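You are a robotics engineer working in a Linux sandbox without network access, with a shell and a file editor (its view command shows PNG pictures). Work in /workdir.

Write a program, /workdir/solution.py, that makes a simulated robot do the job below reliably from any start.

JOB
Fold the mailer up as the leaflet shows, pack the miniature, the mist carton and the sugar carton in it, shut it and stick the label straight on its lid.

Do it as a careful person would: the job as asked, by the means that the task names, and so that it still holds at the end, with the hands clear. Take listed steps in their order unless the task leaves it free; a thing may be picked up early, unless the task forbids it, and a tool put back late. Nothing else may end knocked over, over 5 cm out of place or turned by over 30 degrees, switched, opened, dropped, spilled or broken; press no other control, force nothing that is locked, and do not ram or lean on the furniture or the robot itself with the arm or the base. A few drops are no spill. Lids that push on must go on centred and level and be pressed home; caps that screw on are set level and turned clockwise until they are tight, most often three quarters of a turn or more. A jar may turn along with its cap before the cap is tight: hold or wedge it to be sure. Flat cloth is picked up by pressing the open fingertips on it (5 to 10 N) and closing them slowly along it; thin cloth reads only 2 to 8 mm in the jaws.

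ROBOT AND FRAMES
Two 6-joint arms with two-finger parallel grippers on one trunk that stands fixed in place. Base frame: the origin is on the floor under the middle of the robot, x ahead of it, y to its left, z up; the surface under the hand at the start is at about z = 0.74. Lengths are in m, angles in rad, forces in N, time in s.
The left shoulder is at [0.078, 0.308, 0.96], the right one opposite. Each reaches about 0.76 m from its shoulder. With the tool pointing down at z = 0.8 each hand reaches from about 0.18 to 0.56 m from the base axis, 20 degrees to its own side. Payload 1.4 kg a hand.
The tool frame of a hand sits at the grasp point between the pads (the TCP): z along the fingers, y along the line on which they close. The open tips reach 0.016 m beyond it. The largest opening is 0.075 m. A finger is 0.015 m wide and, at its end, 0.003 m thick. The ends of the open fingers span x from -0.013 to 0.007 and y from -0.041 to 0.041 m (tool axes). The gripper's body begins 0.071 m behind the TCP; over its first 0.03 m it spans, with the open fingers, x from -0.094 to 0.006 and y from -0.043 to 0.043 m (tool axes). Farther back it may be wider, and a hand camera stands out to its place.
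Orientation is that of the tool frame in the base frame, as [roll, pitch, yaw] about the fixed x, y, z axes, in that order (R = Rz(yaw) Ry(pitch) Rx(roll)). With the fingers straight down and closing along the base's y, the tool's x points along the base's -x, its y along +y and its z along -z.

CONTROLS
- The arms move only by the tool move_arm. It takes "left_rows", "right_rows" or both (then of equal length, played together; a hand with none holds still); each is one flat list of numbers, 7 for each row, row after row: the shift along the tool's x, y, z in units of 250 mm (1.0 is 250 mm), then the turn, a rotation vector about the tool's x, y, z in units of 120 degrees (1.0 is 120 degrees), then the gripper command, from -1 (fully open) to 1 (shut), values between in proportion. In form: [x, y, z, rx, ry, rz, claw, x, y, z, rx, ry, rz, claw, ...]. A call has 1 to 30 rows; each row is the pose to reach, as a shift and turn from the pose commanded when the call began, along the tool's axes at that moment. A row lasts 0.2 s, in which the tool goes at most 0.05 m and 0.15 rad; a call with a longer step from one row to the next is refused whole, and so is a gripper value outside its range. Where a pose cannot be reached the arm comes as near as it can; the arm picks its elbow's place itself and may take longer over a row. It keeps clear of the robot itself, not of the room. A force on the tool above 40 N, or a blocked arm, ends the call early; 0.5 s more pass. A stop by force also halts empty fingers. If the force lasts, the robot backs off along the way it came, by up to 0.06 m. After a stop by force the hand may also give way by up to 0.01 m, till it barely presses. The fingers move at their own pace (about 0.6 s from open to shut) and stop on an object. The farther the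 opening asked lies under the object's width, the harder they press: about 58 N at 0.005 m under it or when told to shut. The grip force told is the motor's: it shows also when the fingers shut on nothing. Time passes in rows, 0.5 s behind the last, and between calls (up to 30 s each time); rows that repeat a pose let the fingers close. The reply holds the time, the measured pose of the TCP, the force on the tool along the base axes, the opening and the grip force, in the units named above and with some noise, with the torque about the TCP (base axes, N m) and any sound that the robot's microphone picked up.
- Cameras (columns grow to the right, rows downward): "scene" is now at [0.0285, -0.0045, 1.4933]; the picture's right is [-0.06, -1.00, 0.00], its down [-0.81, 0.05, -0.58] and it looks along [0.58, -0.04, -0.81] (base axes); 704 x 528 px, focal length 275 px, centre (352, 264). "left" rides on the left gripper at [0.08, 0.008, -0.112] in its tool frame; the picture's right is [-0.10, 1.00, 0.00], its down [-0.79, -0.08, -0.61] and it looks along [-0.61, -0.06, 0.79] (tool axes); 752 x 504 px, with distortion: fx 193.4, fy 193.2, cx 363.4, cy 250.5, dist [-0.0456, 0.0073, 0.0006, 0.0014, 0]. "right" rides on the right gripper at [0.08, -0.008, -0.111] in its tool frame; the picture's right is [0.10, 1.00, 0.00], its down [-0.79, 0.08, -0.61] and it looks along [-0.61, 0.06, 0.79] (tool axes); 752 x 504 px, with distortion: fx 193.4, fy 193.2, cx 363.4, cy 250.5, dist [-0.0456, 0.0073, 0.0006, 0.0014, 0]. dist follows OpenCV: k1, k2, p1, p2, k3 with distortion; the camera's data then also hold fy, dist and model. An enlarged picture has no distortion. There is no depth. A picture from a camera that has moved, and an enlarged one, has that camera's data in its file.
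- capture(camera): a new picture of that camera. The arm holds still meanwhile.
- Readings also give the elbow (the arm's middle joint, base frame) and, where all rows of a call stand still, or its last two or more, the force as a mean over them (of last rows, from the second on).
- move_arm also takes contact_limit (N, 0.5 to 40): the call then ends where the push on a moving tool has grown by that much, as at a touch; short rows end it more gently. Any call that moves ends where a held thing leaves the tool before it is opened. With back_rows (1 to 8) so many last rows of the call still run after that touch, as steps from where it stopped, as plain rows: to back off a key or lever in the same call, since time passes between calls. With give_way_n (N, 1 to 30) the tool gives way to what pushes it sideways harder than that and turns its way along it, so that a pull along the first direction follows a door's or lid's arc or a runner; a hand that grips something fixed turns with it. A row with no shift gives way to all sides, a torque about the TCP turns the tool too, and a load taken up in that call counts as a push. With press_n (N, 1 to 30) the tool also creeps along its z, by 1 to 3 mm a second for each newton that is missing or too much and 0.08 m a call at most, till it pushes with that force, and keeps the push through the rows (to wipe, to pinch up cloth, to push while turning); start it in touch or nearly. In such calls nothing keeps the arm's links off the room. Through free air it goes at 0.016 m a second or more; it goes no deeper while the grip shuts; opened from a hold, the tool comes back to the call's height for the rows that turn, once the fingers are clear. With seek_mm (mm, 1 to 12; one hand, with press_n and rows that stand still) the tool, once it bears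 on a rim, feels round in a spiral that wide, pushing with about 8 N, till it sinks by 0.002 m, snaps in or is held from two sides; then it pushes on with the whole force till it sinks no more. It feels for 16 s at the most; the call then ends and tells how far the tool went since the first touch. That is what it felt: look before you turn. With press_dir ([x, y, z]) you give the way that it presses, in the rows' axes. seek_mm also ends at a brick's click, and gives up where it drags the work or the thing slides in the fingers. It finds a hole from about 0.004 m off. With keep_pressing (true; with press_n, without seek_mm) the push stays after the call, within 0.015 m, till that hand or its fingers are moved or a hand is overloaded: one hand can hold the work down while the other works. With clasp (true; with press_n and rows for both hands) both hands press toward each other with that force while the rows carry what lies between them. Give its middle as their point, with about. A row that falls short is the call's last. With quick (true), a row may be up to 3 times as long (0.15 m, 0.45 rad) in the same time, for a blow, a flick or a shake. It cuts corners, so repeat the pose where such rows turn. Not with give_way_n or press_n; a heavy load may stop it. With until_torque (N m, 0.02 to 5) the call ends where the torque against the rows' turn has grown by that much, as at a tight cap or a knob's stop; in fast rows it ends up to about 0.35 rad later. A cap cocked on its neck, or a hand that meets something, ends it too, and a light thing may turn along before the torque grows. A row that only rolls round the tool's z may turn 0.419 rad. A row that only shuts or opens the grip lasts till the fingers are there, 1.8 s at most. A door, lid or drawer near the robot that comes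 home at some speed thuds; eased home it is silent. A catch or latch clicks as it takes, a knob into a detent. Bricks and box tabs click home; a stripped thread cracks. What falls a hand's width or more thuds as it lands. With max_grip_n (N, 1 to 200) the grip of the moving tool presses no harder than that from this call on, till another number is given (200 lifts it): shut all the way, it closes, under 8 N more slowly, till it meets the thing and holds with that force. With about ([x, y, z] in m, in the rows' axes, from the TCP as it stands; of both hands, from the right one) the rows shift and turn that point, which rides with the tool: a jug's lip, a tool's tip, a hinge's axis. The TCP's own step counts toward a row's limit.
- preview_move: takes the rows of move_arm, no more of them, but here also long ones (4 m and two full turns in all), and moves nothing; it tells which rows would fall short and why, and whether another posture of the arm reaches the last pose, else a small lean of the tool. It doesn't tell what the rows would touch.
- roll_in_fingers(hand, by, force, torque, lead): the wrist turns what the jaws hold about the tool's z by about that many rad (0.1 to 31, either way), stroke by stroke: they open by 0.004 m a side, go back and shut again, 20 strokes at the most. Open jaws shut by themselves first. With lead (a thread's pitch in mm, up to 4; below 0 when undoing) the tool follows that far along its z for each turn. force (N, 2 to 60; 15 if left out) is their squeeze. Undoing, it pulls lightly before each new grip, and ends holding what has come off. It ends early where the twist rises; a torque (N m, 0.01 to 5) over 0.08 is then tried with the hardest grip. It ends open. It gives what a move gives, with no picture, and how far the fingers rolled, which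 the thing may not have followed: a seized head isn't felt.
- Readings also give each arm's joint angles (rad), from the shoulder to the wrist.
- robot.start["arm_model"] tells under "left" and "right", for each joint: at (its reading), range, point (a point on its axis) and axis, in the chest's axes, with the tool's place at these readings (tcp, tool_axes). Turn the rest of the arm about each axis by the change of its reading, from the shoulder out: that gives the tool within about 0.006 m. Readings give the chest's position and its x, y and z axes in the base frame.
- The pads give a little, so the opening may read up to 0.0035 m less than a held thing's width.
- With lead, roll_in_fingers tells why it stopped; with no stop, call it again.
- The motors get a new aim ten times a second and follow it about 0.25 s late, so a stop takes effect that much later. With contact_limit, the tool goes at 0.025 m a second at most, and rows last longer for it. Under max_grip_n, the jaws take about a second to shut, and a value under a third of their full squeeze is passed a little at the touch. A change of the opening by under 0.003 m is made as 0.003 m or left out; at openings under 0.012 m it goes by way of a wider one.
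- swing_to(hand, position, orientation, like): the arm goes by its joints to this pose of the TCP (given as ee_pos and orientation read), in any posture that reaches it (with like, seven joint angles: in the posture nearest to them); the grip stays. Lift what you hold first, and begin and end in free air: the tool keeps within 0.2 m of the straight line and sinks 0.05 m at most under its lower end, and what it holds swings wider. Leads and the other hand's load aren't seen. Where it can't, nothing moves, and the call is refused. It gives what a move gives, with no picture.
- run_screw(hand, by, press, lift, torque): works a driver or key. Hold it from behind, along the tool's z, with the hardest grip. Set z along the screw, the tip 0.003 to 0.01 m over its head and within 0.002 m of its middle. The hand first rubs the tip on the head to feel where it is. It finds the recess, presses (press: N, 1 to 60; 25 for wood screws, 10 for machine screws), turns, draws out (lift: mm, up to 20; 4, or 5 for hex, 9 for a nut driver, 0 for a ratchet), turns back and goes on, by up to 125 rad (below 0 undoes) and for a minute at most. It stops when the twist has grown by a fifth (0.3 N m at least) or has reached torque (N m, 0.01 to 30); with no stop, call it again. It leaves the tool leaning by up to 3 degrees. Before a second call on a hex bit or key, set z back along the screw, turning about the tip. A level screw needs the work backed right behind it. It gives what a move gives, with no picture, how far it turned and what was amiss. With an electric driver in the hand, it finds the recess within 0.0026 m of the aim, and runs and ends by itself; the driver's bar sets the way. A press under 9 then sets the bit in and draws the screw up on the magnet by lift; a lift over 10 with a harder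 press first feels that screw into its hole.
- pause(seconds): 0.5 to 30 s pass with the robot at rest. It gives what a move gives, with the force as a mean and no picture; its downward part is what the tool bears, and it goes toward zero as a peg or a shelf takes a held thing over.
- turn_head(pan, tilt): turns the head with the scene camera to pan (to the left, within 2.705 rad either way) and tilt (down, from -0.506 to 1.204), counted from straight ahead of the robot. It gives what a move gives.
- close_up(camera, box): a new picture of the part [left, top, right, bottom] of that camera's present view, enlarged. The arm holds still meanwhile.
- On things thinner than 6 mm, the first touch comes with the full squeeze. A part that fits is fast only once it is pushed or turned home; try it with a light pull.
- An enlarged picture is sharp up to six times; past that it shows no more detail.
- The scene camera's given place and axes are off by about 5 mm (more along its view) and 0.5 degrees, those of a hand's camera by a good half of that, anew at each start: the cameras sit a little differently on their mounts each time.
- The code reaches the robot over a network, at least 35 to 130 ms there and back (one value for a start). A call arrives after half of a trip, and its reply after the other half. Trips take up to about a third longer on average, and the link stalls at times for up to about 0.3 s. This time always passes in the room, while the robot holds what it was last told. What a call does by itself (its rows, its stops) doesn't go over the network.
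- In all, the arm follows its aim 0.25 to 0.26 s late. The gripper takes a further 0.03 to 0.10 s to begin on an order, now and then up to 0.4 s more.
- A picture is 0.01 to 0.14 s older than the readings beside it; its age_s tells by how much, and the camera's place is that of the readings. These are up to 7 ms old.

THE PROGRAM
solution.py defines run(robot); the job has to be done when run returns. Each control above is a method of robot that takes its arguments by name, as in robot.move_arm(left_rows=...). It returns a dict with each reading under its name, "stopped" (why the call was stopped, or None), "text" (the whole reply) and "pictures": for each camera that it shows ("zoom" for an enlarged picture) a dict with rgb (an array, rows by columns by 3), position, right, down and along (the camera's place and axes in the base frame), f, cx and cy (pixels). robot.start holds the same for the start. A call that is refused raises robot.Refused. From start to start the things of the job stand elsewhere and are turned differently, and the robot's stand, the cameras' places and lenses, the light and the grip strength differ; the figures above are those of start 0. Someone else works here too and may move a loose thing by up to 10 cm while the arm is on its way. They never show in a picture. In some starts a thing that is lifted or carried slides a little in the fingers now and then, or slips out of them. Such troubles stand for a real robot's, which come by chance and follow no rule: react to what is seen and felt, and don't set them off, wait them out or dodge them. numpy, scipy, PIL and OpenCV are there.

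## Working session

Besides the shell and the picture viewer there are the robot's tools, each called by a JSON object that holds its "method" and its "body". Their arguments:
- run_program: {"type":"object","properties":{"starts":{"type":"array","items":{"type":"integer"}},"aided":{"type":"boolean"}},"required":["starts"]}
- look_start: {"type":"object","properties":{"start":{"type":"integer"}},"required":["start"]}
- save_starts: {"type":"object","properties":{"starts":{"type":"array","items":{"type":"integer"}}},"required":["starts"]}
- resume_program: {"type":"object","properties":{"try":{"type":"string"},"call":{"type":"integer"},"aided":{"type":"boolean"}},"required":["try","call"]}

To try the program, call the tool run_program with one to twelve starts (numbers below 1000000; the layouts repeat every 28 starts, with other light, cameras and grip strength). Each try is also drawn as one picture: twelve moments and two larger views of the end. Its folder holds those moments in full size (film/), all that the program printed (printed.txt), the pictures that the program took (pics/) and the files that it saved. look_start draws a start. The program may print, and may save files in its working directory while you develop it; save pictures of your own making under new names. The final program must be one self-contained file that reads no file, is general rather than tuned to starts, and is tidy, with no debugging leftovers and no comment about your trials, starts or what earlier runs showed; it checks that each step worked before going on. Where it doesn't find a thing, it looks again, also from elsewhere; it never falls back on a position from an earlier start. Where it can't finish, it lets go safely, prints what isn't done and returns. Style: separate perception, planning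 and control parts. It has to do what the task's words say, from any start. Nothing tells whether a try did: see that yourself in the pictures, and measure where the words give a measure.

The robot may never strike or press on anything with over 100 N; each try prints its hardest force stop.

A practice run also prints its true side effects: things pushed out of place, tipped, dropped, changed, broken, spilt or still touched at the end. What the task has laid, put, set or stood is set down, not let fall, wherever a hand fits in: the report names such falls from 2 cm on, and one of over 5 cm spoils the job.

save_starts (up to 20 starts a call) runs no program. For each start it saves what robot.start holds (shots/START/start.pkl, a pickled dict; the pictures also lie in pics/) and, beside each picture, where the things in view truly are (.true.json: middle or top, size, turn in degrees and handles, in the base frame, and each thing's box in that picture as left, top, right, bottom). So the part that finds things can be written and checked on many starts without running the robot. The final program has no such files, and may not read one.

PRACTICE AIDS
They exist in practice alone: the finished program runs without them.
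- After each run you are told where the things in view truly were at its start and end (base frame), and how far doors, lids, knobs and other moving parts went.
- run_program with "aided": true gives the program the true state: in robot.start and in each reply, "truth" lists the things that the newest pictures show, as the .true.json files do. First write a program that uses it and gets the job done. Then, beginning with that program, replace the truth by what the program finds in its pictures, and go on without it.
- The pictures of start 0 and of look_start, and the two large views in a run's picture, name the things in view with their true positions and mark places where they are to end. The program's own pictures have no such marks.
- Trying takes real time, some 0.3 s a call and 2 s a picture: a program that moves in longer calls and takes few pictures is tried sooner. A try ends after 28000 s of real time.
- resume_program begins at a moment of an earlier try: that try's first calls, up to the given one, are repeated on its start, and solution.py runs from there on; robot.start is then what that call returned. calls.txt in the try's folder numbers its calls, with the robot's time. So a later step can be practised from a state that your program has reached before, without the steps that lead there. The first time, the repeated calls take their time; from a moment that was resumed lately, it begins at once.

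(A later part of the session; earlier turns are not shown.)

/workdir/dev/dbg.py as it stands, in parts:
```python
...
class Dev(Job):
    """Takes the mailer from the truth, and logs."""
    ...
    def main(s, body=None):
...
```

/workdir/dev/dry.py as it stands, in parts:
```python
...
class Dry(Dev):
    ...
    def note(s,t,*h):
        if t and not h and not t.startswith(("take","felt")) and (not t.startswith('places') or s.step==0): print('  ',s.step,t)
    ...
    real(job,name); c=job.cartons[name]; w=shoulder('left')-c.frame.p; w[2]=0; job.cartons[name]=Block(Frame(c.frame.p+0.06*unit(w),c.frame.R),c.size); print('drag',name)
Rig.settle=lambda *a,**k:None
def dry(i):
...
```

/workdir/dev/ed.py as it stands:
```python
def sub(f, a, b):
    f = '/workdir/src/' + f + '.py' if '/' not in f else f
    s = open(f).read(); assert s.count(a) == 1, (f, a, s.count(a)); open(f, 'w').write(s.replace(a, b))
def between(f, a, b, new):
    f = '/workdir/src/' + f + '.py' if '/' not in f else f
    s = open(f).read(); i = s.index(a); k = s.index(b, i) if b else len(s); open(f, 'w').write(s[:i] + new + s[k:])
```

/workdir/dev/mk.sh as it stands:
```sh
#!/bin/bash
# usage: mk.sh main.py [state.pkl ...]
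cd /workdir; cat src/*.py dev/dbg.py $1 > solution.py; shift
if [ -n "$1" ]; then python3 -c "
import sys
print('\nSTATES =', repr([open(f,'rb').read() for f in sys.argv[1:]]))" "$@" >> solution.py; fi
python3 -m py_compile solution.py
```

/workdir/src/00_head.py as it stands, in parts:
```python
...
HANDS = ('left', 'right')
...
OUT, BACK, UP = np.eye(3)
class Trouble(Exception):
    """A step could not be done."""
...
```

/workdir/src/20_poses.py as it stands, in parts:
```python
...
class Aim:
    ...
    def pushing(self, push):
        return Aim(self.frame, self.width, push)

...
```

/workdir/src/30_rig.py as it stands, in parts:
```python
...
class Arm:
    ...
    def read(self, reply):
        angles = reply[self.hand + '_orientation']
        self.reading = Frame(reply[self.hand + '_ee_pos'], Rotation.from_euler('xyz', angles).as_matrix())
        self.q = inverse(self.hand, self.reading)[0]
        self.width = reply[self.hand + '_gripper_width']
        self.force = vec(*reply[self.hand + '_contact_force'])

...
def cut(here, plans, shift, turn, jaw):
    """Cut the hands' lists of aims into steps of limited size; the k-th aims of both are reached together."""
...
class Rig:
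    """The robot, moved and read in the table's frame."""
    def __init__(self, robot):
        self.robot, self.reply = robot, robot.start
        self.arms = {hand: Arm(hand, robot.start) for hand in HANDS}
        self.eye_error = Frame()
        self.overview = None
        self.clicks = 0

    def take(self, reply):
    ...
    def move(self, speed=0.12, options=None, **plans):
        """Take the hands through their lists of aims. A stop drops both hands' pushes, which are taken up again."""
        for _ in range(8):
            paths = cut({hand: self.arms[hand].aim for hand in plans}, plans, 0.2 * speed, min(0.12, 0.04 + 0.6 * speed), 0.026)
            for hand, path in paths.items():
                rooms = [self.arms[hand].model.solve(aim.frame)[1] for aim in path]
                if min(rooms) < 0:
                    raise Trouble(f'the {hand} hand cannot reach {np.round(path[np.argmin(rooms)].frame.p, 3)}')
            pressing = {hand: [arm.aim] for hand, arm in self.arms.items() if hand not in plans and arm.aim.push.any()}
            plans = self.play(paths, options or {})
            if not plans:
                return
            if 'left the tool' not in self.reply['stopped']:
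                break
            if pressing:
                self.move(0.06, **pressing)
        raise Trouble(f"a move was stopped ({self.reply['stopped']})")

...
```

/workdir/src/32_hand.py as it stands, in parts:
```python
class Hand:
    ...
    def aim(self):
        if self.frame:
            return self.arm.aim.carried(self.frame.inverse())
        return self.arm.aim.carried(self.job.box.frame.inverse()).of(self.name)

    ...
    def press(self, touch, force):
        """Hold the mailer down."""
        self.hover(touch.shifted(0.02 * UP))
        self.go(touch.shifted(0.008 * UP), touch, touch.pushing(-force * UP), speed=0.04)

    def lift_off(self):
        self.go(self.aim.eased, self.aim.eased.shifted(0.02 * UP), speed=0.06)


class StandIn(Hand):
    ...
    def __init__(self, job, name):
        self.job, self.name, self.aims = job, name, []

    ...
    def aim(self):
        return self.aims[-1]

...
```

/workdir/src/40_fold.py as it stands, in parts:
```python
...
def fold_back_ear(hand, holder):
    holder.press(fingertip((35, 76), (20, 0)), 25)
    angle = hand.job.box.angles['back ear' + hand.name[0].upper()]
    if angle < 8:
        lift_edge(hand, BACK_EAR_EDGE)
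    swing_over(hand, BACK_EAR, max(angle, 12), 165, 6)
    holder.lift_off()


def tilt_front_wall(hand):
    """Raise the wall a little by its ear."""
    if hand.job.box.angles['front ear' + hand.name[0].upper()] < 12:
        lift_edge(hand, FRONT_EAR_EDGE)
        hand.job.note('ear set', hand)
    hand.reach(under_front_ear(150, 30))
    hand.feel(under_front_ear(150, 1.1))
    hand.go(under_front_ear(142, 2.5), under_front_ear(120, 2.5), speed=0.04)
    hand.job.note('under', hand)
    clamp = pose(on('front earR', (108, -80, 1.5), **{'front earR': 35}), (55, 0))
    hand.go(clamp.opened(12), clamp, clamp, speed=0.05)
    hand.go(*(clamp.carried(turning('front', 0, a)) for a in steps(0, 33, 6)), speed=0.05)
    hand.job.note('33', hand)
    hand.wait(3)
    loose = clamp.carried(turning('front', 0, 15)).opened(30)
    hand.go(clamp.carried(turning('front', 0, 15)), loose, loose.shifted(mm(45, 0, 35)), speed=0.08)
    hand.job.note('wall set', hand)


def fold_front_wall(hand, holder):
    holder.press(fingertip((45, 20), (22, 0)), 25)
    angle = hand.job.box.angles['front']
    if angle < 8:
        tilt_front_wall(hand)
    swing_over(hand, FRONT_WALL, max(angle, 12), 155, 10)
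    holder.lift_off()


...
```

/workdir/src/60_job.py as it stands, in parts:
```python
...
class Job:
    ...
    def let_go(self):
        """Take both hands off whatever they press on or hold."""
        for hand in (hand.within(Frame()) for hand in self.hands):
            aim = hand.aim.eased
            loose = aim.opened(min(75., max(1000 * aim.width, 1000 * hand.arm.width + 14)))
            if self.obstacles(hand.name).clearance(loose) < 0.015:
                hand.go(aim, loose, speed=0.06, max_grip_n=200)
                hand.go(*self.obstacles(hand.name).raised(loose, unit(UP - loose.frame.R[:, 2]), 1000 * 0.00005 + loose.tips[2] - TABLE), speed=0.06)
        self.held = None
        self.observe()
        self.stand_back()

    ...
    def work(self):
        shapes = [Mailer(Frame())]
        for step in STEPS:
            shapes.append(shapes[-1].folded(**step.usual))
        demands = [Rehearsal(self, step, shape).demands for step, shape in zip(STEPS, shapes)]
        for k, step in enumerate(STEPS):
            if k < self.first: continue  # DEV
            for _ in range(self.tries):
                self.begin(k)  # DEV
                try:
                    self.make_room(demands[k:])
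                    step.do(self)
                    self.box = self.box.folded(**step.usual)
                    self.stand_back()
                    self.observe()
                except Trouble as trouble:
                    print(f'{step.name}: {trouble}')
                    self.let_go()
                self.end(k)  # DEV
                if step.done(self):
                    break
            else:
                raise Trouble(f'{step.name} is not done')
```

{"method": "resume_program", "body": {"try": "069_start12", "call": 324, "aided": true}}

```text
start 12: the program ran to its end; ended at 457 s after 113 calls; force stops 0; side effects: none; picture: runs/071_start12/film.png
truly, at the start (base frame, m): mailer middle [0.431, -0.013, 0.741], turned -156.0 degrees; miniature middle [0.331, 0.285, 0.75], turned 52.0 degrees; mailer inside top [0.432, -0.017, 0.743], turned -156.0 degrees; mist carton middle [0.57, 0.229, 0.748], turned -79.0 degrees; sugar carton middle [0.447, 0.347, 0.748], turned 77.0 degrees; label middle [0.321, -0.432, 0.815], turned -67.0 degrees; mailer right outer wall middle [0.315, -0.064, 0.741], turned to -0.0 degrees (shut 90.0, open 0.0); mailer right wall top middle [0.281, -0.079, 0.741], turned to -0.0 degrees (shut 90.0, open 0.0); mailer right back ear middle [0.362, -0.129, 0.741], turned to 0.0 degrees (shut 90.0, open 0.0); mailer right inner wall middle [0.248, -0.094, 0.741], turned to -0.0 degrees (shut 90.0, open 0.0); mailer right front ear middle [0.298, 0.014, 0.741], turned to -0.0 degrees (shut 90.0, open 0.0); mailer right lid wing middle [0.397, -0.2, 0.741], turned to 0.0 degrees (shut 90.0, open 0.0); mailer back wall middle [0.463, -0.087, 0.741], turned to -0.0 degrees (shut 90.0, open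 0.0); mailer front wall middle [0.399, 0.06, 0.741], turned to -0.0 degrees (shut 90.0, open 0.0); mailer lid middle [0.495, -0.158, 0.741], turned to -0.0 degrees (shut 90.0, open 0.0); mailer tuck flap middle [0.525, -0.227, 0.741], turned to -0.0 degrees (shut 90.0, open 0.0)
truly, at the end (base frame, m): mailer middle [0.419, -0.057, 0.741], turned -90.0 degrees; miniature middle [0.331, 0.285, 0.75], turned 52.0 degrees; mailer inside top [0.423, -0.057, 0.743], turned -90.0 degrees; mist carton middle [0.579, 0.312, 0.748], turned -60.0 degrees; sugar carton middle [0.447, 0.347, 0.748], turned 77.0 degrees; label middle [0.321, -0.432, 0.815], turned -67.0 degrees; label feeder middle [0.367, -0.412, 0.777], turned -67.0 degrees; mailer right inner wall middle [0.418, -0.257, 0.742], turned to 0.0 degrees (shut 90.0, open 0.0); mailer right wall top middle [0.418, -0.221, 0.742], turned to -0.0 degrees (shut 90.0, open 0.0); mailer right front ear middle [0.365, -0.167, 0.773], turned to -13.6 degrees (shut 90.0, open 0.0)
truly, parts that move: mailer right outer wall turns from 90 (shut) to 0 (open) degrees: -0 at the start, -0 to 1.7 on the way, 0.1 at the end; mailer right wall top turns from 90 (shut) to 0 (open) degrees: -0 at the start, -0.1 to -0 on the way, -0 at the end; mailer right back ear turns from 90 (shut) to 0 (open) degrees: 0 at the start, 0 to 1.6 on the way, 1.4 at the end; mailer right inner wall turns from 90 (shut) to 0 (open) degrees: -0 at the start, -0 to 0.1 on the way, 0 at the end; mailer right front ear turns from 90 (shut) to 0 (open) degrees: -0 at the start, -28.9 to -0 on the way, -13.6 at the end; mailer right lid wing turns from 90 (shut) to 0 (open) degrees: 0 at the start, 0 to 1.4 on the way, 1.4 at the end; mailer back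 wall turns from 90 (shut) to 0 (open) degrees: -0 at the start, -0 to -0 on the way, 0 at the end; mailer front wall turns from 90 (shut) to 0 (open) degrees: -0 at the start, -0 to 147.4 on the way, 86.4 at the end
END: enough
last state 437 t 456.4
```

```bash
cd /workdir; cat $(ls -d runs/* | tail -1)/out.txt | cut -c1-250
```

```text
== 1 the front wall state325 t=355
#336 felt 0.5
 341 edge L(e -3,-1,2 L -7,-0,-4 w39) 
 344 lifted L(e 0,-1,-5 L -5,-0,1 w39) feL=26 
 347 ear set L(e -0,-1,-0 L 0,1,2 w38) feL=8 
#353 felt -0.4
 358 under L(e 2,0,0 L -3,0,-2 w31) feL=11 
 363 33 L(e -0,-0,4 L 1,2,3 w3) F=28 feL=36 oL=-6 |0,1,-0 t2
 367 wall set L(e 1,0,-1 L 1,0,1 w30) F=12 feL=18 oL=0 
 380 behind L(e -1,4,6 L -3,6,-3 w30) 
 383 -89,25 lag -1 extra 0.1 [-0. -1. 27.] L(e -1,1,1 L -1,4,-0 w30) R(e 3,-1,-4 L -1,-0,-26 w0) F=20 
 386 -82,36 lag 3 extra 0.7 [-2. -1. 26.] L(e -1,-2,-2 L 0,3,1 w30) R(e 3,-1,-4 L -1,-0,-26 w0) F=28 
 389 -73,45 lag 6 extra 1.3 [ 0. -0. 26.] L(e -1,-6,-3 L 0,4,2 w30) R(e 3,-1,-4 L -1,-0,-26 w0) F=37 
 392 -73,45 lag 4 extra 1.7 [-1. -1. 26.] L(e -1,-4,-2 L -0,5,2 w30) R(e 3,-0,-4 L -1,-0,-26 w0) 
 395 -61,54 lag -4 extra 1.3 [-1. -1. 25.] L(e -1,2,4 L -0,4,2 w30) R(e 3,-0,-4 L -1,-0,-26 w0) F=58 
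 398 -52,59 lag -7 extra 0.8 [ 0. -1. 28.] L(e -1,5,6 L 0,3,2 w30) R(e 3,-0,-4 L -1,-0,-26 w0) F=72 
 401 -41,62 lag -6 extra 0.5 [-1. -1. 25.] L(e -1,5,6 L -1,5,-3 w30) R(e 3,-0,-4 L -1,-0,-26 w0) F=84 
 404 -30,62 lag -3 extra 0.9 [ 0. -2. 26.] L(e -1,3,5 L -1,6,-5 w30) R(e 3,-0,-4 L -1,-0,-26 w0) F=93 
 407 -19,61 lag 1 extra 2.9 [-1. -2. 27.] L(e -1,0,5 L -2,7,-7 w30) R(e 3,-0,-4 L -1,-0,-26 w0) F=101 
 410 -9,57 lag -1 extra 5.0 [-0. -2. 26.] L(e -2,4,8 L -3,10,-9 w30) R(e 3,0,-3 L -1,-0,-26 w0) F=116 oL=-6 tL=5 |0,2,-0 t2
 413 0,51 lag -7 extra 1.2 [ 0. -1. 25.] L(e 0,10,3 L -0,5,-5 w30) R(e 3,1,-4 L -1,-0,-26 w0) F=133 feL=0 oL=-0 tL=1 |-1,4,-1
 416 8,44 lag 1 extra 2.7 [-1. -1. 27.] L(e -1,4,7 L -2,6,-8 w30) R(e 3,1,-4 L -1,-0,-26 w0) F=137 feL=-3 feR=-4 |-1,4,-1
 419 14,35 lag 6 extra 7.2 [-0. -2. 26.] L(e -1,2,9 L -4,8,-13 w30) R(e 3,1,-4 L -1,-0,-26 w0) F=144 feL=-19 feR=-18 |-1,4,-1
 422 14,35 lag 3 extra 9.2 [-1. -2. 28.] L(e -0,4,6 L -3,9,-15 w30) R(e 3,1,-4 L -1,-0,-26 w0) F=147 feL=-28 feR=-28 |-1,4,-1
 423 over L(e -0,4,6 L -3,9,-15 w30) |-1,4,-1
 429 park F=86 feL=-11 feR=-14 |-1,4,-1
 434 park |-1,4,-1
 437 obs |-1,4,-1
END: enough
last state 437 t 456.4
```

```bash
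cd /workdir; for s in 0 2 4 6 11 15 16; do echo "$s: $(sed -n '/== 1/,/== 2/p' runs/069_start$s/out.txt | grep lag/extra | cut -c13-200)"; done; sed -n '/== 2/,$p' runs/069_start4/out.txt | cut -c1-200; grep -h -A3 slid runs/069_start11/out.txt | grep 'slid\|obs'
```

```text
0:   -2/1.2 -2/1.8 -4/1.5 -4/1.1 -1/0.9 -2/0.4 -1/-0.1 5/1.5 7/4.9 1/5.5 -6/1.3 2/2.5 7/7.8 3/10.0
2:   -3/0.1 2/1.4 1/1.6 -5/1.3 -6/1.0 -7/0.4 -3/0.6 2/3.3 -1/4.6 -5/1.7 2/3.5 6/7.6 3/8.8
4:   1/0.4 4/0.9 8/1.6 8/2.2 4/2.3 -8/1.6 -5/1.4 -6/0.8 -4/-0.0 5/3.1 1/4.8 -6/1.2 -0/0.8 5/4.8 2/6.0 7/10.0
6:   -4/1.4 -7/1.3 -5/0.9 -3/0.6 2/0.9 -2/0.6 -3/0.2 3/2.4 1/5.1 -4/1.9 2/4.4 7/10.0
11:   -4/0.3 -0/1.1 -0/1.3 -2/1.2 -4/1.0 -3/0.7 -2/0.5 4/2.1 5/4.8 -0/5.4 -7/1.8 2/3.1 8/7.7 3/9.5
15:   -6/0.1 -0/0.9 1/1.1 1/1.3 -2/1.2 -4/0.9 -2/1.1 3/3.4 3/6.1 -6/1.8 3/4.2 8/10.0
16:   -4/0.4 -1/1.2 1/1.7 -6/1.1 -7/0.6 -4/0.6 -5/0.2 3/2.9 -0/4.8 -6/1.3 2/2.7 7/7.6 4/9.7
== 2 the left front ear state302 t=343
 316 162 L(e 1,0,1 L -0,0,0 w5) feL=152 
 320 park feL=91 
== 3 the right back ear state328 t=391
#344 slid 7/7 to [ 0.415 -0.08 ] -80
 345 park |-2,1,-2
 348 park |-2,1,-2
 351 obs |-2,1,-2
#362 felt 1.8
 369 edge R(e -6,-3,1 L -6,0,-3 w42) 
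 372 lifted R(e -1,-3,-9 L -6,-0,2 w42) beR=20 
 384 behind R(e -2,-0,2 L -3,0,0 w32) beR=7 
   lag/extra  1/0.2 4/0.7 5/1.3 -4/0.7 -3/0.4 -1/0.1 -4/-0.5 -0/-0.7 1/-0.5 -1/-0.8 -0/-0.9 1/-0.5 -0/-0.4
 411 over R(e 1,-2,-1 L -1,-0,-3 w29) beR=161 
 417 park beR=96 
== 4 the right front ear state425 t=498
 439 162 R(e 2,-0,-0 L -0,0,1 w3) feR=154 
 443 park feR=91 
END: enough
last state 451 t 546.9
#110 slid 16/33 to [ 0.342 -0.109] -7
 117 obs |13,7,32
#137 slid 19/27 to [ 0.37  -0.115] -48
 146 obs |36,10,22
#164 slid 13/13 to [ 0.403 -0.14 ] -70
 173 obs |-1,11,6
#189 slid 6/6 to [ 0.403 -0.12 ] -80
 196 obs |2,4,2
#288 slid 6/6 to [ 0.415 -0.1  ] -90
 295 obs |2,0,2
#440 slid 7/7 to [ 0.39 -0.1 ] -80
 447 obs |2,9,-4
```

```bash
cd /workdir; cat > /tmp/e.py <<'E'
exec(open('/workdir/dev/ed.py').read())
sub('40_fold', "(20, 0)), 25)", "(20, 0)), 22)")
sub('40_fold', "(22, 0)), 25)", "(22, 0)), 22)")
sub('30_rig', '''        for _ in range(8):
            paths = cut(''', '''        for hand, other in zip(HANDS, HANDS[::-1]):
            held = self.arms[hand].aim
            if hand == self.brace and hand not in plans:
                plans[hand] = [held.pushing(held.push * UP - aim.push * (0.5, 0.5, 0)) for aim in plans[other]]
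        for _ in range(8):
            paths = cut(''')
sub('30_rig', '''        self.overview = None
''', '''        self.overview = None
        self.brace = None   # the hand that holds the mailer down and pushes against the other
''')
sub('32_hand', '''touch.pushing(-force * UP), speed=0.04)

    def lift_off(self):
''', '''touch.pushing(-force * UP), speed=0.04)
        self.rig.brace = self.name

    def lift_off(self):
        self.rig.brace = None
''')
sub('32_hand', "self.job, self.name, self.aims = job, name, []", "self.job, self.name, self.rig, self.aims = job, name, self, []")
sub('60_job', '''or hold."""
''', '''or hold."""
        self.rig.brace = None
''')
sub('40_fold', '''    hand.job.note('under', hand)
''', '''    hand.job.note('under', hand)
    if np.linalg.norm(hand.lag) > 0.007:
        raise Trouble('the finger does not get under the ear')
''')
sub('60_job', "for _ in range(self.tries):", "for _ in range(self.tries if k < 5 else 1):")
E
python /tmp/e.py; cat > dev/all.py <<'E'

def run(robot):
    j = Dev(robot); j.tries = 2
    j.main()
E
timeout 200 python dev/dry.py 15 | tail -3; dev/mk.sh dev/all.py
```

```text
the left back ear: the fingertip slips off an ear
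END the left back ear is not done
sim 92 calls 72 cpu 3
```

```bash
cd /workdir; sed -i 's/^Rig.settle=lambda/Hand.lag=np.zeros(3)\nRig.settle=lambda/' dev/dry.py; timeout 200 python dev/dry.py 15 | tail -3; dev/mk.sh dev/all.py
```

```text
   6 slid 13/13 to [0.415 0.1  ] -90
   10 slid 9/9 to [ 0.403 -0.   ] -90
sim 897 calls 684 cpu 10
```

{"method": "run_program", "body": {"starts": [0,1,3,4,6,12,15,16], "aided": true}}

```text
start 0: the program ran to its end; ended at 318 s after 299 calls; force stops 1, the hardest at 40 N; side effects: none; picture: runs/072_start0/film.png
truly, at the start (base frame, m): mailer middle [0.472, -0.188, 0.741], turned -115.0 degrees; miniature middle [0.372, 0.128, 0.75], turned 23.0 degrees; mailer inside top [0.476, -0.19, 0.743], turned -115.0 degrees; mist carton middle [0.47, 0.213, 0.748], turned -78.0 degrees; sugar carton middle [0.559, 0.101, 0.748], turned -76.0 degrees; label middle [0.55, -0.471, 0.815], turned -84.0 degrees; mailer right front ear middle [0.354, -0.254, 0.741], turned to -0.0 degrees (shut 90.0, open 0.0); mailer right outer wall middle [0.418, -0.303, 0.741], turned to -0.0 degrees (shut 90.0, open 0.0); mailer right wall top middle [0.402, -0.336, 0.741], turned to -0.0 degrees (shut 90.0, open 0.0); mailer right inner wall middle [0.387, -0.368, 0.741], turned to -0.0 degrees (shut 90.0, open 0.0); mailer front wall middle [0.4, -0.154, 0.741], turned to 0.0 degrees (shut 90.0, open 0.0); mailer right back ear middle [0.496, -0.321, 0.741], turned to 0.0 degrees (shut 90.0, open 0.0); mailer back wall middle [0.544, -0.222, 0.741], turned to -0.0 degrees (shut 90.0, open 0.0); mailer right lid wing middle [0.569, -0.351, 0.741], turned to 0.0 degrees (shut 90.0, open 0.0); mailer left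 front ear middle [0.448, -0.055, 0.741], turned to -0.0 degrees (shut 90.0, open 0.0); mailer lid middle [0.615, -0.256, 0.741], turned to -0.0 degrees (shut 90.0, open 0.0)
truly, at the end (base frame, m): mailer middle [0.407, -0.059, 0.741], turned -91.0 degrees; miniature middle [0.351, 0.333, 0.75], turned 31.0 degrees; mailer inside top [0.411, -0.059, 0.743], turned -91.0 degrees; mist carton middle [0.499, 0.236, 0.748], turned -90.0 degrees; sugar carton middle [0.558, 0.364, 0.748], turned -90.0 degrees; label middle [0.55, -0.471, 0.815], turned -84.0 degrees; mailer right inner wall middle [0.404, -0.258, 0.742], turned to 0.0 degrees (shut 90.0, open 0.0); mailer right wall top middle [0.404, -0.223, 0.742], turned to -0.0 degrees (shut 90.0, open 0.0); label feeder middle [0.6, -0.466, 0.777], turned -84.0 degrees; mailer right front ear middle [0.327, -0.168, 0.742], turned to 0.0 degrees (shut 90.0, open 0.0); mailer right outer wall middle [0.405, -0.186, 0.742], turned to 0.0 degrees (shut 90.0, open 0.0)
truly, parts that move: mailer right front ear turns from 90 (shut) to 0 (open) degrees: -0 at the start, -0 to -0 on the way, 0 at the end; mailer right outer wall turns from 90 (shut) to 0 (open) degrees: -0 at the start, -0 to -0 on the way, 0 at the end; mailer right wall top turns from 90 (shut) to 0 (open) degrees: -0 at the start, -0.1 to 0.1 on the way, -0 at the end; mailer right inner wall turns from 90 (shut) to 0 (open) degrees: -0 at the start, -0 to 0.1 on the way, 0 at the end; mailer front wall turns from 90 (shut) to 0 (open) degrees: 0 at the start, 0 to 0 on the way, 0 at the end; mailer right back ear turns from 90 (shut) to 0 (open) degrees: 0 at the start, 0 to 0 on the way, 0 at the end; mailer back wall turns from 90 (shut) to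 0 (open) degrees: -0 at the start, -0 to -0 on the way, -0 at the end; mailer right lid wing turns from 90 (shut) to 0 (open) degrees: 0 at the start, 0 to 0 on the way, 0 at the end
END: the left back ear is not done
last state 299 t 317.8

start 1: the program ran to its end; ended at 1133 s after 1007 calls; force stops 1, the hardest at 80 N; side effects: none; picture: runs/072_start1/film.png
truly, at the start (base frame, m): mailer middle [0.46, 0.029, 0.741], turned -130.0 degrees; miniature middle [0.348, 0.379, 0.75], turned 31.0 degrees; mailer inside top [0.463, 0.027, 0.743], turned -130.0 degrees; mist carton middle [0.4, 0.246, 0.748], turned -131.0 degrees; sugar carton middle [0.54, 0.383, 0.748], turned 162.0 degrees; label middle [0.324, -0.419, 0.815], turned -65.0 degrees; mailer right wall top middle [0.355, -0.097, 0.741], turned to -0.0 degrees (shut 90.0, open 0.0); mailer right inner wall middle [0.332, -0.125, 0.741], turned to -0.0 degrees (shut 90.0, open 0.0); mailer right outer wall middle [0.379, -0.069, 0.741], turned to -0.0 degrees (shut 90.0, open 0.0); mailer right front ear middle [0.329, -0.006, 0.741], turned to -0.0 degrees (shut 90.0, open 0.0); mailer right back ear middle [0.45, -0.106, 0.741], turned to 0.0 degrees (shut 90.0, open 0.0); mailer front wall middle [0.398, 0.08, 0.741], turned to -0.0 degrees (shut 90.0, open 0.0); mailer right lid wing middle [0.513, -0.153, 0.741], turned to 0.0 degrees (shut 90.0, open 0.0); mailer back wall middle [0.521, -0.022, 0.741], turned to -0.0 degrees (shut 90.0, open 0.0); mailer left front ear middle [0.469, 0.164, 0.741], turned to -0.0 degrees (shut 90.0, open 0.0); mailer lid middle [0.582, -0.072, 0.741], turned to -0.0 degrees (shut 90.0, open 0.0)
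truly, at the end (base frame, m): mailer middle [0.416, -0.03, 0.741], turned -82.0 degrees; sugar carton middle [0.414, -0.025, 0.788], turned 98.0 degrees; label middle [0.324, -0.419, 0.815], turned -65.0 degrees; label feeder middle [0.37, -0.399, 0.777], turned -65.0 degrees
truly, parts that move: mailer right wall top turns from 90 (shut) to 0 (open) degrees: -0 at the start, -0.1 to 84.4 on the way, 79.9 at the end; mailer right inner wall turns from 90 (shut) to 0 (open) degrees: -0 at the start, -0 to 110.7 on the way, 99.4 at the end; mailer right outer wall turns from 90 (shut) to 0 (open) degrees: -0 at the start, -0 to 90.4 on the way, 89.7 at the end; mailer right front ear turns from 90 (shut) to 0 (open) degrees: -0 at the start, -27.9 to 152.6 on the way, 89.4 at the end; mailer right back ear turns from 90 (shut) to 0 (open) degrees: 0 at the start, 0 to 164 on the way, 89.6 at the end; mailer front wall turns from 90 (shut) to 0 (open) degrees: -0 at the start, -0 to 147 on the way, 90.6 at the end; mailer right lid wing turns from 90 (shut) to 0 (open) degrees: 0 at the start, 0 to 172 on the way, 100.3 at the end; mailer back wall turns from 90 (shut) to 0 (open) degrees: -0 at the start, -0 to 91.1 on the way, 91.1 at the end
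END: shutting the lid is not done
last state 1007 t 1132.8

start 3: the program ran to its end; ended at 814 s after 759 calls; force stops 0; side effects: none; picture: runs/072_start3/film.png
truly, at the start (base frame, m): mailer middle [0.383, -0.1, 0.741], turned -86.0 degrees; miniature middle [0.369, 0.195, 0.75], turned 48.0 degrees; mailer inside top [0.387, -0.1, 0.743], turned -86.0 degrees; mist carton middle [0.461, 0.336, 0.748], turned 161.0 degrees; sugar carton middle [0.491, 0.13, 0.748], turned -75.0 degrees; label middle [0.389, -0.462, 0.815], turned -103.0 degrees; mailer front wall middle [0.303, -0.106, 0.741], turned to 0.0 degrees (shut 90.0, open 0.0); mailer right front ear middle [0.313, -0.216, 0.741], turned to -0.0 degrees (shut 90.0, open 0.0); mailer right outer wall middle [0.393, -0.227, 0.741], turned to -0.0 degrees (shut 90.0, open 0.0); mailer right wall top middle [0.395, -0.263, 0.741], turned to -0.0 degrees (shut 90.0, open 0.0); mailer left front ear middle [0.296, 0.004, 0.741], turned to -0.0 degrees (shut 90.0, open 0.0); mailer right inner wall middle [0.398, -0.299, 0.741], turned to -0.0 degrees (shut 90.0, open 0.0); mailer back wall middle [0.463, -0.094, 0.741], turned to -0.0 degrees (shut 90.0, open 0.0); mailer right back ear middle [0.47, -0.204, 0.741], turned to 0.0 degrees (shut 90.0, open 0.0); mailer left outer wall middle [0.373, 0.027, 0.741], turned to -0.0 degrees (shut 90.0, open 0.0); mailer left wall top middle [0.37, 0.063, 0.741], turned to -0.0 degrees (shut 90.0, open 0.0)
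truly, at the end (base frame, m): mailer middle [0.393, 0.003, 0.741], turned -91.0 degrees; miniature middle [0.39, 0.008, 0.753], turned 90.0 degrees; mailer inside top [0.397, 0.003, 0.743], turned -91.0 degrees; mist carton middle [0.389, 0.003, 0.771], turned 89.0 degrees; sugar carton middle [0.524, 0.185, 0.748], turned -121.0 degrees; label middle [0.389, -0.462, 0.815], turned -103.0 degrees; label feeder middle [0.438, -0.474, 0.777], turned -103.0 degrees
truly, parts that move: mailer front wall turns from 90 (shut) to 0 (open) degrees: 0 at the start, 0 to 146 on the way, 89.1 at the end; mailer right front ear turns from 90 (shut) to 0 (open) degrees: -0 at the start, -26.4 to 155.3 on the way, 89.4 at the end; mailer right outer wall turns from 90 (shut) to 0 (open) degrees: -0 at the start, -0 to 90.4 on the way, 89.6 at the end; mailer right wall top turns from 90 (shut) to 0 (open) degrees: -0 at the start, -0.1 to 89.2 on the way, 80.4 at the end; mailer left front ear turns from 90 (shut) to 0 (open) degrees: -0 at the start, -26.6 to 152.9 on the way, 89.4 at the end; mailer right inner wall turns from 90 (shut) to 0 (open) degrees: -0 at the start, -0 to 111.5 on the way, 98.9 at the end; mailer back wall turns from 90 (shut) to 0 (open) degrees: -0 at the start, -0.1 to 89.1 on the way, 89.1 at the end; mailer right back ear turns from 90 (shut) to 0 (open) degrees: 0 at the start, 0 to 163.5 on the way, 89.4 at the end
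END: packing the sugar carton is not done
last state 759 t 813.3

start 4: the program ran to its end; ended at 1088 s after 907 calls; force stops 0; side effects: none; picture: runs/072_start4/film.png
truly, at the start (base frame, m): mailer middle [0.42, -0.05, 0.741], turned -95.0 degrees; miniature middle [0.465, 0.323, 0.75], turned -29.0 degrees; mailer inside top [0.424, -0.051, 0.743], turned -95.0 degrees; mist carton middle [0.565, 0.154, 0.748], turned 82.0 degrees; sugar carton middle [0.587, 0.311, 0.748], turned 28.0 degrees; label middle [0.551, -0.352, 0.815], turned -90.0 degrees; mailer right front ear middle [0.332, -0.153, 0.741], turned to -0.0 degrees (shut 90.0, open 0.0); mailer front wall middle [0.341, -0.043, 0.741], turned to -0.0 degrees (shut 90.0, open 0.0); mailer right outer wall middle [0.409, -0.177, 0.741], turned to -0.0 degrees (shut 90.0, open 0.0); mailer right wall top middle [0.406, -0.213, 0.741], turned to -0.0 degrees (shut 90.0, open 0.0); mailer right inner wall middle [0.402, -0.249, 0.741], turned to -0.0 degrees (shut 90.0, open 0.0); mailer right back ear middle [0.489, -0.167, 0.741], turned to 0.0 degrees (shut 90.0, open 0.0); mailer left front ear middle [0.352, 0.067, 0.741], turned to -0.0 degrees (shut 90.0, open 0.0); mailer back wall middle [0.5, -0.058, 0.741], turned to -0.0 degrees (shut 90.0, open 0.0); mailer left outer wall middle [0.432, 0.076, 0.741], turned to -0.0 degrees (shut 90.0, open 0.0); mailer right lid wing middle [0.568, -0.17, 0.741], turned to 0.0 degrees (shut 90.0, open 0.0)
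truly, at the end (base frame, m): mailer middle [0.4, 0.022, 0.741], turned -93.0 degrees; miniature middle [0.399, 0.021, 0.753], turned -93.0 degrees; mist carton middle [0.401, 0.024, 0.771], turned 87.0 degrees; sugar carton middle [0.401, 0.024, 0.788], turned -92.0 degrees; label middle [0.551, -0.352, 0.815], turned -90.0 degrees
truly, parts that move: mailer right front ear turns from 90 (shut) to 0 (open) degrees: -0 at the start, -27.9 to 152.9 on the way, 89.4 at the end; mailer front wall turns from 90 (shut) to 0 (open) degrees: -0 at the start, -0 to 147.1 on the way, 90.3 at the end; mailer right outer wall turns from 90 (shut) to 0 (open) degrees: -0 at the start, -0 to 90.4 on the way, 89.7 at the end; mailer right wall top turns from 90 (shut) to 0 (open) degrees: -0 at the start, -0 to 85.4 on the way, 80.6 at the end; mailer right inner wall turns from 90 (shut) to 0 (open) degrees: -0 at the start, -0 to 110.4 on the way, 98.7 at the end; mailer right back ear turns from 90 (shut) to 0 (open) degrees: 0 at the start, 0 to 162.1 on the way, 89.4 at the end; mailer left front ear turns from 90 (shut) to 0 (open) degrees: -0 at the start, -28 to 151.8 on the way, 89.4 at the end; mailer back wall turns from 90 (shut) to 0 (open) degrees: -0 at the start, -0.1 to 90.8 on the way, 89.8 at the end
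END: shutting the lid is not done
last state 907 t 1087.0

start 6: the program ran to its end; ended at 886 s after 763 calls; force stops 2, the hardest at 84 N; side effects: none; picture: runs/072_start6/film.png
truly, at the start (base frame, m): mailer middle [0.391, 0.004, 0.741], turned -79.0 degrees; miniature middle [0.311, 0.311, 0.75], turned 66.0 degrees; mailer inside top [0.394, 0.005, 0.743], turned -79.0 degrees; mist carton middle [0.449, 0.299, 0.748], turned 33.0 degrees; sugar carton middle [0.46, 0.407, 0.748], turned -5.0 degrees; label middle [0.321, -0.308, 0.815], turned -105.0 degrees; mailer front wall middle [0.312, -0.011, 0.741], turned to 0.0 degrees (shut 90.0, open 0.0); mailer right front ear middle [0.335, -0.119, 0.741], turned to -0.0 degrees (shut 90.0, open 0.0); mailer left front ear middle [0.293, 0.097, 0.741], turned to -0.0 degrees (shut 90.0, open 0.0); mailer right outer wall middle [0.415, -0.121, 0.741], turned to -0.0 degrees (shut 90.0, open 0.0); mailer left outer wall middle [0.366, 0.129, 0.741], turned to -0.0 degrees (shut 90.0, open 0.0); mailer right wall top middle [0.422, -0.157, 0.741], turned to -0.0 degrees (shut 90.0, open 0.0); mailer left inner wall middle [0.352, 0.2, 0.741], turned to -0.0 degrees (shut 90.0, open 0.0); mailer back wall middle [0.469, 0.019, 0.741], turned to -0.0 degrees (shut 90.0, open 0.0); mailer left wall top middle [0.359, 0.165, 0.741], turned to -0.0 degrees (shut 90.0, open 0.0); mailer right back ear middle [0.489, -0.089, 0.741], turned to 0.0 degrees (shut 90.0, open 0.0)
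truly, at the end (base frame, m): mailer middle [0.431, -0.141, 0.765], turned -60.0 degrees; miniature middle [0.383, 0.014, 0.75], turned 82.0 degrees; mailer inside top [0.434, -0.139, 0.764], turned -60.0 degrees; mist carton middle [0.371, 0.451, 0.748], turned 60.0 degrees; sugar carton middle [0.46, 0.407, 0.748], turned -5.0 degrees; label middle [0.321, -0.308, 0.815], turned -105.0 degrees; label feeder middle [0.369, -0.321, 0.777], turned -105.0 degrees
truly, parts that move: mailer front wall turns from 90 (shut) to 0 (open) degrees: 0 at the start, 0 to 147.5 on the way, 88.6 at the end; mailer right front ear turns from 90 (shut) to 0 (open) degrees: -0 at the start, -29.2 to 152.1 on the way, 89.4 at the end; mailer left front ear turns from 90 (shut) to 0 (open) degrees: -0 at the start, -29.3 to 154.2 on the way, 91.5 at the end; mailer right outer wall turns from 90 (shut) to 0 (open) degrees: -0 at the start, -0.1 to 90.4 on the way, 89.6 at the end; mailer left outer wall turns from 90 (shut) to 0 (open) degrees: -0 at the start, -6.8 to 90.4 on the way, 52.2 at the end; mailer right wall top turns from 90 (shut) to 0 (open) degrees: -0 at the start, -0.1 to 91 on the way, 82.2 at the end; mailer left inner wall turns from 90 (shut) to 0 (open) degrees: -0 at the start, -0 to 112.4 on the way, 64.2 at the end; mailer back wall turns from 90 (shut) to 0 (open) degrees: -0 at the start, -0.1 to 90.3 on the way, 46.9 at the end
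END: packing the mist carton is not done
last state 763 t 886.4

start 12: the program ran to its end; ended at 1243 s after 1107 calls; force stops 0; side effects: none; picture: runs/072_start12/film.png
truly, at the start (base frame, m): mailer middle [0.431, -0.013, 0.741], turned -156.0 degrees; miniature middle [0.331, 0.285, 0.75], turned 52.0 degrees; mailer inside top [0.432, -0.017, 0.743], turned -156.0 degrees; mist carton middle [0.57, 0.229, 0.748], turned -79.0 degrees; sugar carton middle [0.447, 0.347, 0.748], turned 77.0 degrees; label middle [0.321, -0.432, 0.815], turned -67.0 degrees; mailer right outer wall middle [0.315, -0.064, 0.741], turned to -0.0 degrees (shut 90.0, open 0.0); mailer right wall top middle [0.281, -0.079, 0.741], turned to -0.0 degrees (shut 90.0, open 0.0); mailer right back ear middle [0.362, -0.129, 0.741], turned to 0.0 degrees (shut 90.0, open 0.0); mailer right inner wall middle [0.248, -0.094, 0.741], turned to -0.0 degrees (shut 90.0, open 0.0); mailer right front ear middle [0.298, 0.014, 0.741], turned to -0.0 degrees (shut 90.0, open 0.0); mailer right lid wing middle [0.397, -0.2, 0.741], turned to 0.0 degrees (shut 90.0, open 0.0); mailer back wall middle [0.463, -0.087, 0.741], turned to -0.0 degrees (shut 90.0, open 0.0); mailer front wall middle [0.399, 0.06, 0.741], turned to -0.0 degrees (shut 90.0, open 0.0); mailer lid middle [0.495, -0.158, 0.741], turned to -0.0 degrees (shut 90.0, open 0.0); mailer tuck flap middle [0.525, -0.227, 0.741], turned to -0.0 degrees (shut 90.0, open 0.0)
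truly, at the end (base frame, m): mailer middle [0.401, -0.034, 0.741], turned -79.0 degrees; sugar carton middle [0.398, -0.032, 0.788], turned 101.0 degrees; label middle [0.321, -0.432, 0.815], turned -67.0 degrees; label feeder middle [0.367, -0.412, 0.777], turned -67.0 degrees
truly, parts that move: mailer right outer wall turns from 90 (shut) to 0 (open) degrees: -0 at the start, -0 to 90.4 on the way, 89.6 at the end; mailer right wall top turns from 90 (shut) to 0 (open) degrees: -0 at the start, -0.1 to 86 on the way, 82.5 at the end; mailer right back ear turns from 90 (shut) to 0 (open) degrees: 0 at the start, 0 to 164.8 on the way, 89.4 at the end; mailer right inner wall turns from 90 (shut) to 0 (open) degrees: -0 at the start, -0 to 110.3 on the way, 96.8 at the end; mailer right front ear turns from 90 (shut) to 0 (open) degrees: -0 at the start, -32.4 to 155 on the way, 89.4 at the end; mailer right lid wing turns from 90 (shut) to 0 (open) degrees: 0 at the start, 0 to 172 on the way, 100.4 at the end; mailer back wall turns from 90 (shut) to 0 (open) degrees: -0 at the start, -0 to 91.1 on the way, 91.1 at the end; mailer front wall turns from 90 (shut) to 0 (open) degrees: -0 at the start, -0 to 148.1 on the way, 90.7 at the end
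END: shutting the lid is not done
last state 1107 t 1243.0

start 15: the program ran to its end; ended at 891 s after 831 calls; force stops 0; side effects: none; picture: runs/072_start15/film.png
truly, at the start (base frame, m): mailer middle [0.467, -0.038, 0.741], turned -80.0 degrees; miniature middle [0.458, 0.294, 0.75], turned -175.0 degrees; mailer inside top [0.471, -0.037, 0.743], turned -80.0 degrees; mist carton middle [0.582, 0.298, 0.748], turned 65.0 degrees; sugar carton middle [0.638, 0.41, 0.748], turned -8.0 degrees; label middle [0.384, -0.379, 0.815], turned -93.0 degrees; label feeder middle [0.434, -0.382, 0.777], turned -93.0 degrees; mailer right inner wall middle [0.502, -0.235, 0.741], turned to -0.0 degrees (shut 90.0, open 0.0); mailer right wall top middle [0.495, -0.199, 0.741], turned to -0.0 degrees (shut 90.0, open 0.0); mailer right front ear middle [0.409, -0.16, 0.741], turned to -0.0 degrees (shut 90.0, open 0.0); mailer right outer wall middle [0.489, -0.163, 0.741], turned to -0.0 degrees (shut 90.0, open 0.0)
truly, at the end (base frame, m): mailer middle [0.422, 0.041, 0.741], turned -84.0 degrees; miniature middle [0.421, 0.037, 0.753], turned 96.0 degrees; mist carton middle [0.42, 0.039, 0.771], turned 96.0 degrees; sugar carton middle [0.424, 0.029, 0.788], turned -75.0 degrees; label middle [0.384, -0.379, 0.815], turned -93.0 degrees; label feeder middle [0.434, -0.382, 0.777], turned -93.0 degrees
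truly, parts that move: mailer right inner wall turns from 90 (shut) to 0 (open) degrees: -0 at the start, -0 to 111.4 on the way, 98.9 at the end; mailer right wall top turns from 90 (shut) to 0 (open) degrees: -0 at the start, -0.1 to 87.3 on the way, 80.4 at the end; mailer right front ear turns from 90 (shut) to 0 (open) degrees: -0 at the start, -25.1 to 153.4 on the way, 89.4 at the end; mailer right outer wall turns from 90 (shut) to 0 (open) degrees: -0 at the start, -0 to 90.4 on the way, 89.7 at the end; mailer left front ear turns from 90 (shut) to 0 (open) degrees: -0 at the start, -25.3 to 150.5 on the way, 89.4 at the end; mailer left outer wall turns from 90 (shut) to 0 (open) degrees: -0 at the start, -6.2 to 90.3 on the way, 89.6 at the end; mailer left wall top turns from 90 (shut) to 0 (open) degrees: -0 at the start, -0.1 to 96.9 on the way, 93.3 at the end; mailer front wall turns from 90 (shut) to 0 (open) degrees: 0 at the start, 0 to 145.5 on the way, 89.9 at the end
END: the right wing is not done
last state 831 t 890.8

start 16: the program ran to its end; ended at 1117 s after 986 calls; force stops 0; side effects: none; picture: runs/072_start16/film.png
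truly, at the start (base frame, m): mailer middle [0.246, -0.065, 0.741], turned -89.0 degrees; miniature middle [0.422, 0.177, 0.75], turned -100.0 degrees; mailer inside top [0.25, -0.065, 0.743], turned -89.0 degrees; mist carton middle [0.47, 0.319, 0.748], turned -76.0 degrees; sugar carton middle [0.509, 0.121, 0.748], turned -7.0 degrees; label middle [0.31, -0.408, 0.815], turned -61.0 degrees; mailer right back ear middle [0.327, -0.173, 0.741], turned to 0.0 degrees (shut 90.0, open 0.0); mailer back wall middle [0.326, -0.063, 0.741], turned to -0.0 degrees (shut 90.0, open 0.0); mailer right outer wall middle [0.249, -0.192, 0.741], turned to -0.0 degrees (shut 90.0, open 0.0); mailer right lid wing middle [0.406, -0.167, 0.741], turned to 0.0 degrees (shut 90.0, open 0.0); mailer right wall top middle [0.25, -0.228, 0.741], turned to -0.0 degrees (shut 90.0, open 0.0); mailer lid middle [0.404, -0.061, 0.741], turned to -0.0 degrees (shut 90.0, open 0.0); mailer right front ear middle [0.17, -0.177, 0.741], turned to -0.0 degrees (shut 90.0, open 0.0); mailer right inner wall middle [0.251, -0.264, 0.741], turned to -0.0 degrees (shut 90.0, open 0.0); mailer left inner wall middle [0.241, 0.135, 0.741], turned to -0.0 degrees (shut 90.0, open 0.0); mailer front wall middle [0.166, -0.067, 0.741], turned to -0.0 degrees (shut 90.0, open 0.0)
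truly, at the end (base frame, m): mailer middle [0.386, 0.002, 0.741], turned -90.0 degrees; miniature middle [0.383, 0.005, 0.753], turned -89.0 degrees; mist carton middle [0.382, 0.009, 0.771], turned -89.0 degrees; sugar carton middle [0.383, 0.009, 0.788], turned -90.0 degrees; label middle [0.31, -0.408, 0.815], turned -61.0 degrees; label feeder middle [0.354, -0.384, 0.777], turned -61.0 degrees
truly, parts that move: mailer right back ear turns from 90 (shut) to 0 (open) degrees: 0 at the start, 0 to 163.6 on the way, 89.4 at the end; mailer back wall turns from 90 (shut) to 0 (open) degrees: -0 at the start, -0.1 to 90.9 on the way, 90.7 at the end; mailer right outer wall turns from 90 (shut) to 0 (open) degrees: -0 at the start, -0 to 90.4 on the way, 89.6 at the end; mailer right lid wing turns from 90 (shut) to 0 (open) degrees: 0 at the start, 0 to 172 on the way, 100.6 at the end; mailer right wall top turns from 90 (shut) to 0 (open) degrees: -0 at the start, -0.1 to 87 on the way, 82.8 at the end; mailer lid turns from 90 (shut) to 0 (open) degrees: -0 at the start, -46.9 to 0.1 on the way, -18.7 at the end; mailer right front ear turns from 90 (shut) to 0 (open) degrees: -0 at the start, -41 to 157.2 on the way, 89.4 at the end; mailer right inner wall turns from 90 (shut) to 0 (open) degrees: -0 at the start, -0 to 110.9 on the way, 96.5 at the end
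END: the tuck flap is not done
last state 986 t 1116.7
```

```bash
cd /workdir
f() { echo "--- $1"; sed -n "/^== $2 /,\$p" runs/072_start$1/out.txt | grep -v 'places\| park \|felt' | cut -c1-${3:-170}; }; f 0 0 200 | tail -12; f 6 5; f 3 9 250
```

```text
== 0 the left back ear state178 t=194
#194 slid 7/7 to [ 0.403 -0.06 ] -90
 201 obs |6,6,-2
#217 slid 4/4 to [ 0.403 -0.06 ] -90
 224 obs |5,4,-2
 240 edge L(e -2,-6,1 L -7,0,-5 w40) 
 243 lifted L(e 4,-6,-14 L -6,-0,-1 w40) beL=13 
 256 behind L(e 2,7,0 L -6,1,-3 w30) beL=0 
   lag/extra  7/1.1 -11/0.5 -8/-0.3 -1/-0.5 -1/-0.7 -2/-1.0 -0/-1.0 0/-1.0 -0/-1.0 -1/-1.0 -2/-1.0 -5/-1.0 -5/-1.0 -4/-1.0
 285 over L(e 5,-6,-7 L -1,1,-2 w30) 
END: the left back ear is not done
last state 299 t 317.8
--- 6
== 5 the back and left walls state392 t=460
#396 take miniature lean 0 [0. 1. 0.]
#422 aside miniature [0.29  0.325 0.74 ] 90
#426 take mist carton lean 0 [-2. -2.  0.]
#452 aside mist carton [0.38 0.46 0.74] -120
#468 slid 6/6 to [ 0.415 -0.02 ] -80
 475 obs |0,3,-3
 483 obs F=90 
 492 turned R(e -2,-1,-1 L 1,-2,2 w2) F=93 B=56 beR=90 |-1,-1,-0 t4
 496 rest 29.4 R(e -0,-1,-1 L 0,-1,1 w14) F=90 B=26 
 501 turned R(e -2,1,2 L 0,-1,1 w2) B=83 
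 505 rest 45.84 R(e 0,-2,0 L 0,-0,0 w14) B=42 
 510 turned R(e -2,0,1 L 0,1,0 w2) B=90 
 517 obs F=87 
 522 lid back L(e -1,-4,-1 L -1,3,-4 w0) Lid=-49 Fl=-4 
 526 obs Lid=-26 
 531 raised R(e -0,-0,-0 L 1,-2,2 w2) B=65 |1,1,2 t26
 538 obs B=88 oL=11 tL=6 iL=6 |3,1,2 t2
 541 90 L(e -2,-0,2 L 0,-1,-0 w58) oL=85 |1,-0,-0 t2
 546 170 L(e -8,1,1 L 0,1,-5 w26) beL=89 oL=89 tL=98 iL=64 |1,-1,-0 t2
#548 STOP stopped in row 3 (left hand): the held thing left the tool; the commanded pose is now the measured one
 555 12 L(e -6,-2,2 L 0,2,-16 w20) tL=94 iL=69 
 558 21 L(e -5,-4,-2 L 1,1,-23 w24) 
 561 21 L(e -5,-4,-4 L 1,1,-23 w24) 
 568 12 L(e -4,-0,-1 L 1,1,-14 w19) tL=86 iL=80 
 571 21 L(e -4,-3,-7 L 1,0,-20 w22) 
 574 21 L(e -4,-3,-8 L 1,0,-20 w22) iL=83 
#578 STOP stopped in row 2 (left hand): the held thing left the tool; the commanded pose is now the measured one
 585 12 L(e -3,-1,-0 L 0,1,-14 w14) tL=74 iL=98 
#587 STOP stopped in row 4 (left hand): the force on the tool passed its limit at 42 N (the readings are from after the 
the back and left walls: a move was stopped (stopped in row 4 (left hand): the force on the tool passed its limit at 42 N (the readings are from after the stop); the comm
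 596 obs tL=70 iL=109 |-1,-4,-0 t3
== 6 the right wall state602 t=692
 605 obs |0,0,-0 t3
 608 obs |0,0,-0 t3
#620 slid 14/14 to [0.403 0.16 ] -90
 627 obs |17,40,-17
 639 raised L(e 1,-3,-4 L -1,-0,4 w8) iL=112 
 646 obs oR=10 tR=6 iR=6 
 649 90 R(e -2,-7,-4 L -2,2,-3 w58) oR=86 
#653 STOP stopped in row 10 (right hand): the held thing left the tool; the commanded pose is now the measured one
 658 170 R(e 4,-4,-8 L -0,1,-1 w20) oR=90 tR=70 iR=108 
 663 12 R(e -1,-2,-0 L -0,1,-15 w9) 
 666 21 R(e 2,-5,5 L -1,2,-27 w9) 
#668 STOP stopped in row 1 (right hand): the force on the tool passed its limit at 84 N (the readings are from after the
#668 heard: click
the right wall: a move was stopped (stopped in row 1 (right hand): the force on the tool passed its limit at 84 N (the readings are from after the stop); the commanded po
 677 obs oL=51 tL=52 iL=64 tR=83 iR=97 |2,-3,-0 t2
== 7 packing the miniature state683 t=785
 686 obs |0,0,-0 t2
 689 obs |0,0,-0 t2
#701 slid 12/12 to [0.39 0.02] -90
 710 obs |-8,2,-8 t32
#714 take miniature lean 0 [1. 0. 0.]
 729 over L(e 2,-3,-4 L -0,-1,2 w48) |180,58,25 t32
 736 open L(e 1,-1,10 L -0,1,-7 w54) Fl=-0 oL=48 tL=57 |182,62,28 t31
 744 obs |181,62,28 t32
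== 8 packing the mist carton state744 t=861
 747 obs feL=93 oL=50 |3,3,6 t24
 750 obs |-7,4,1 t22
 753 obs tL=55 |-9,5,2 t19
 756 obs |-6,6,2 t17
packing the mist carton: the mailer does not stay in its place
 757 obs |0,0,0 t17
END: packing the mist carton is not done
last state 763 t 886.4
--- 3
== 9 packing the sugar carton state757 t=813
packing the sugar carton: the left hand cannot reach [0.517 0.179 0.794]
END: packing the sugar carton is not done
last state 759 t 813.3
```

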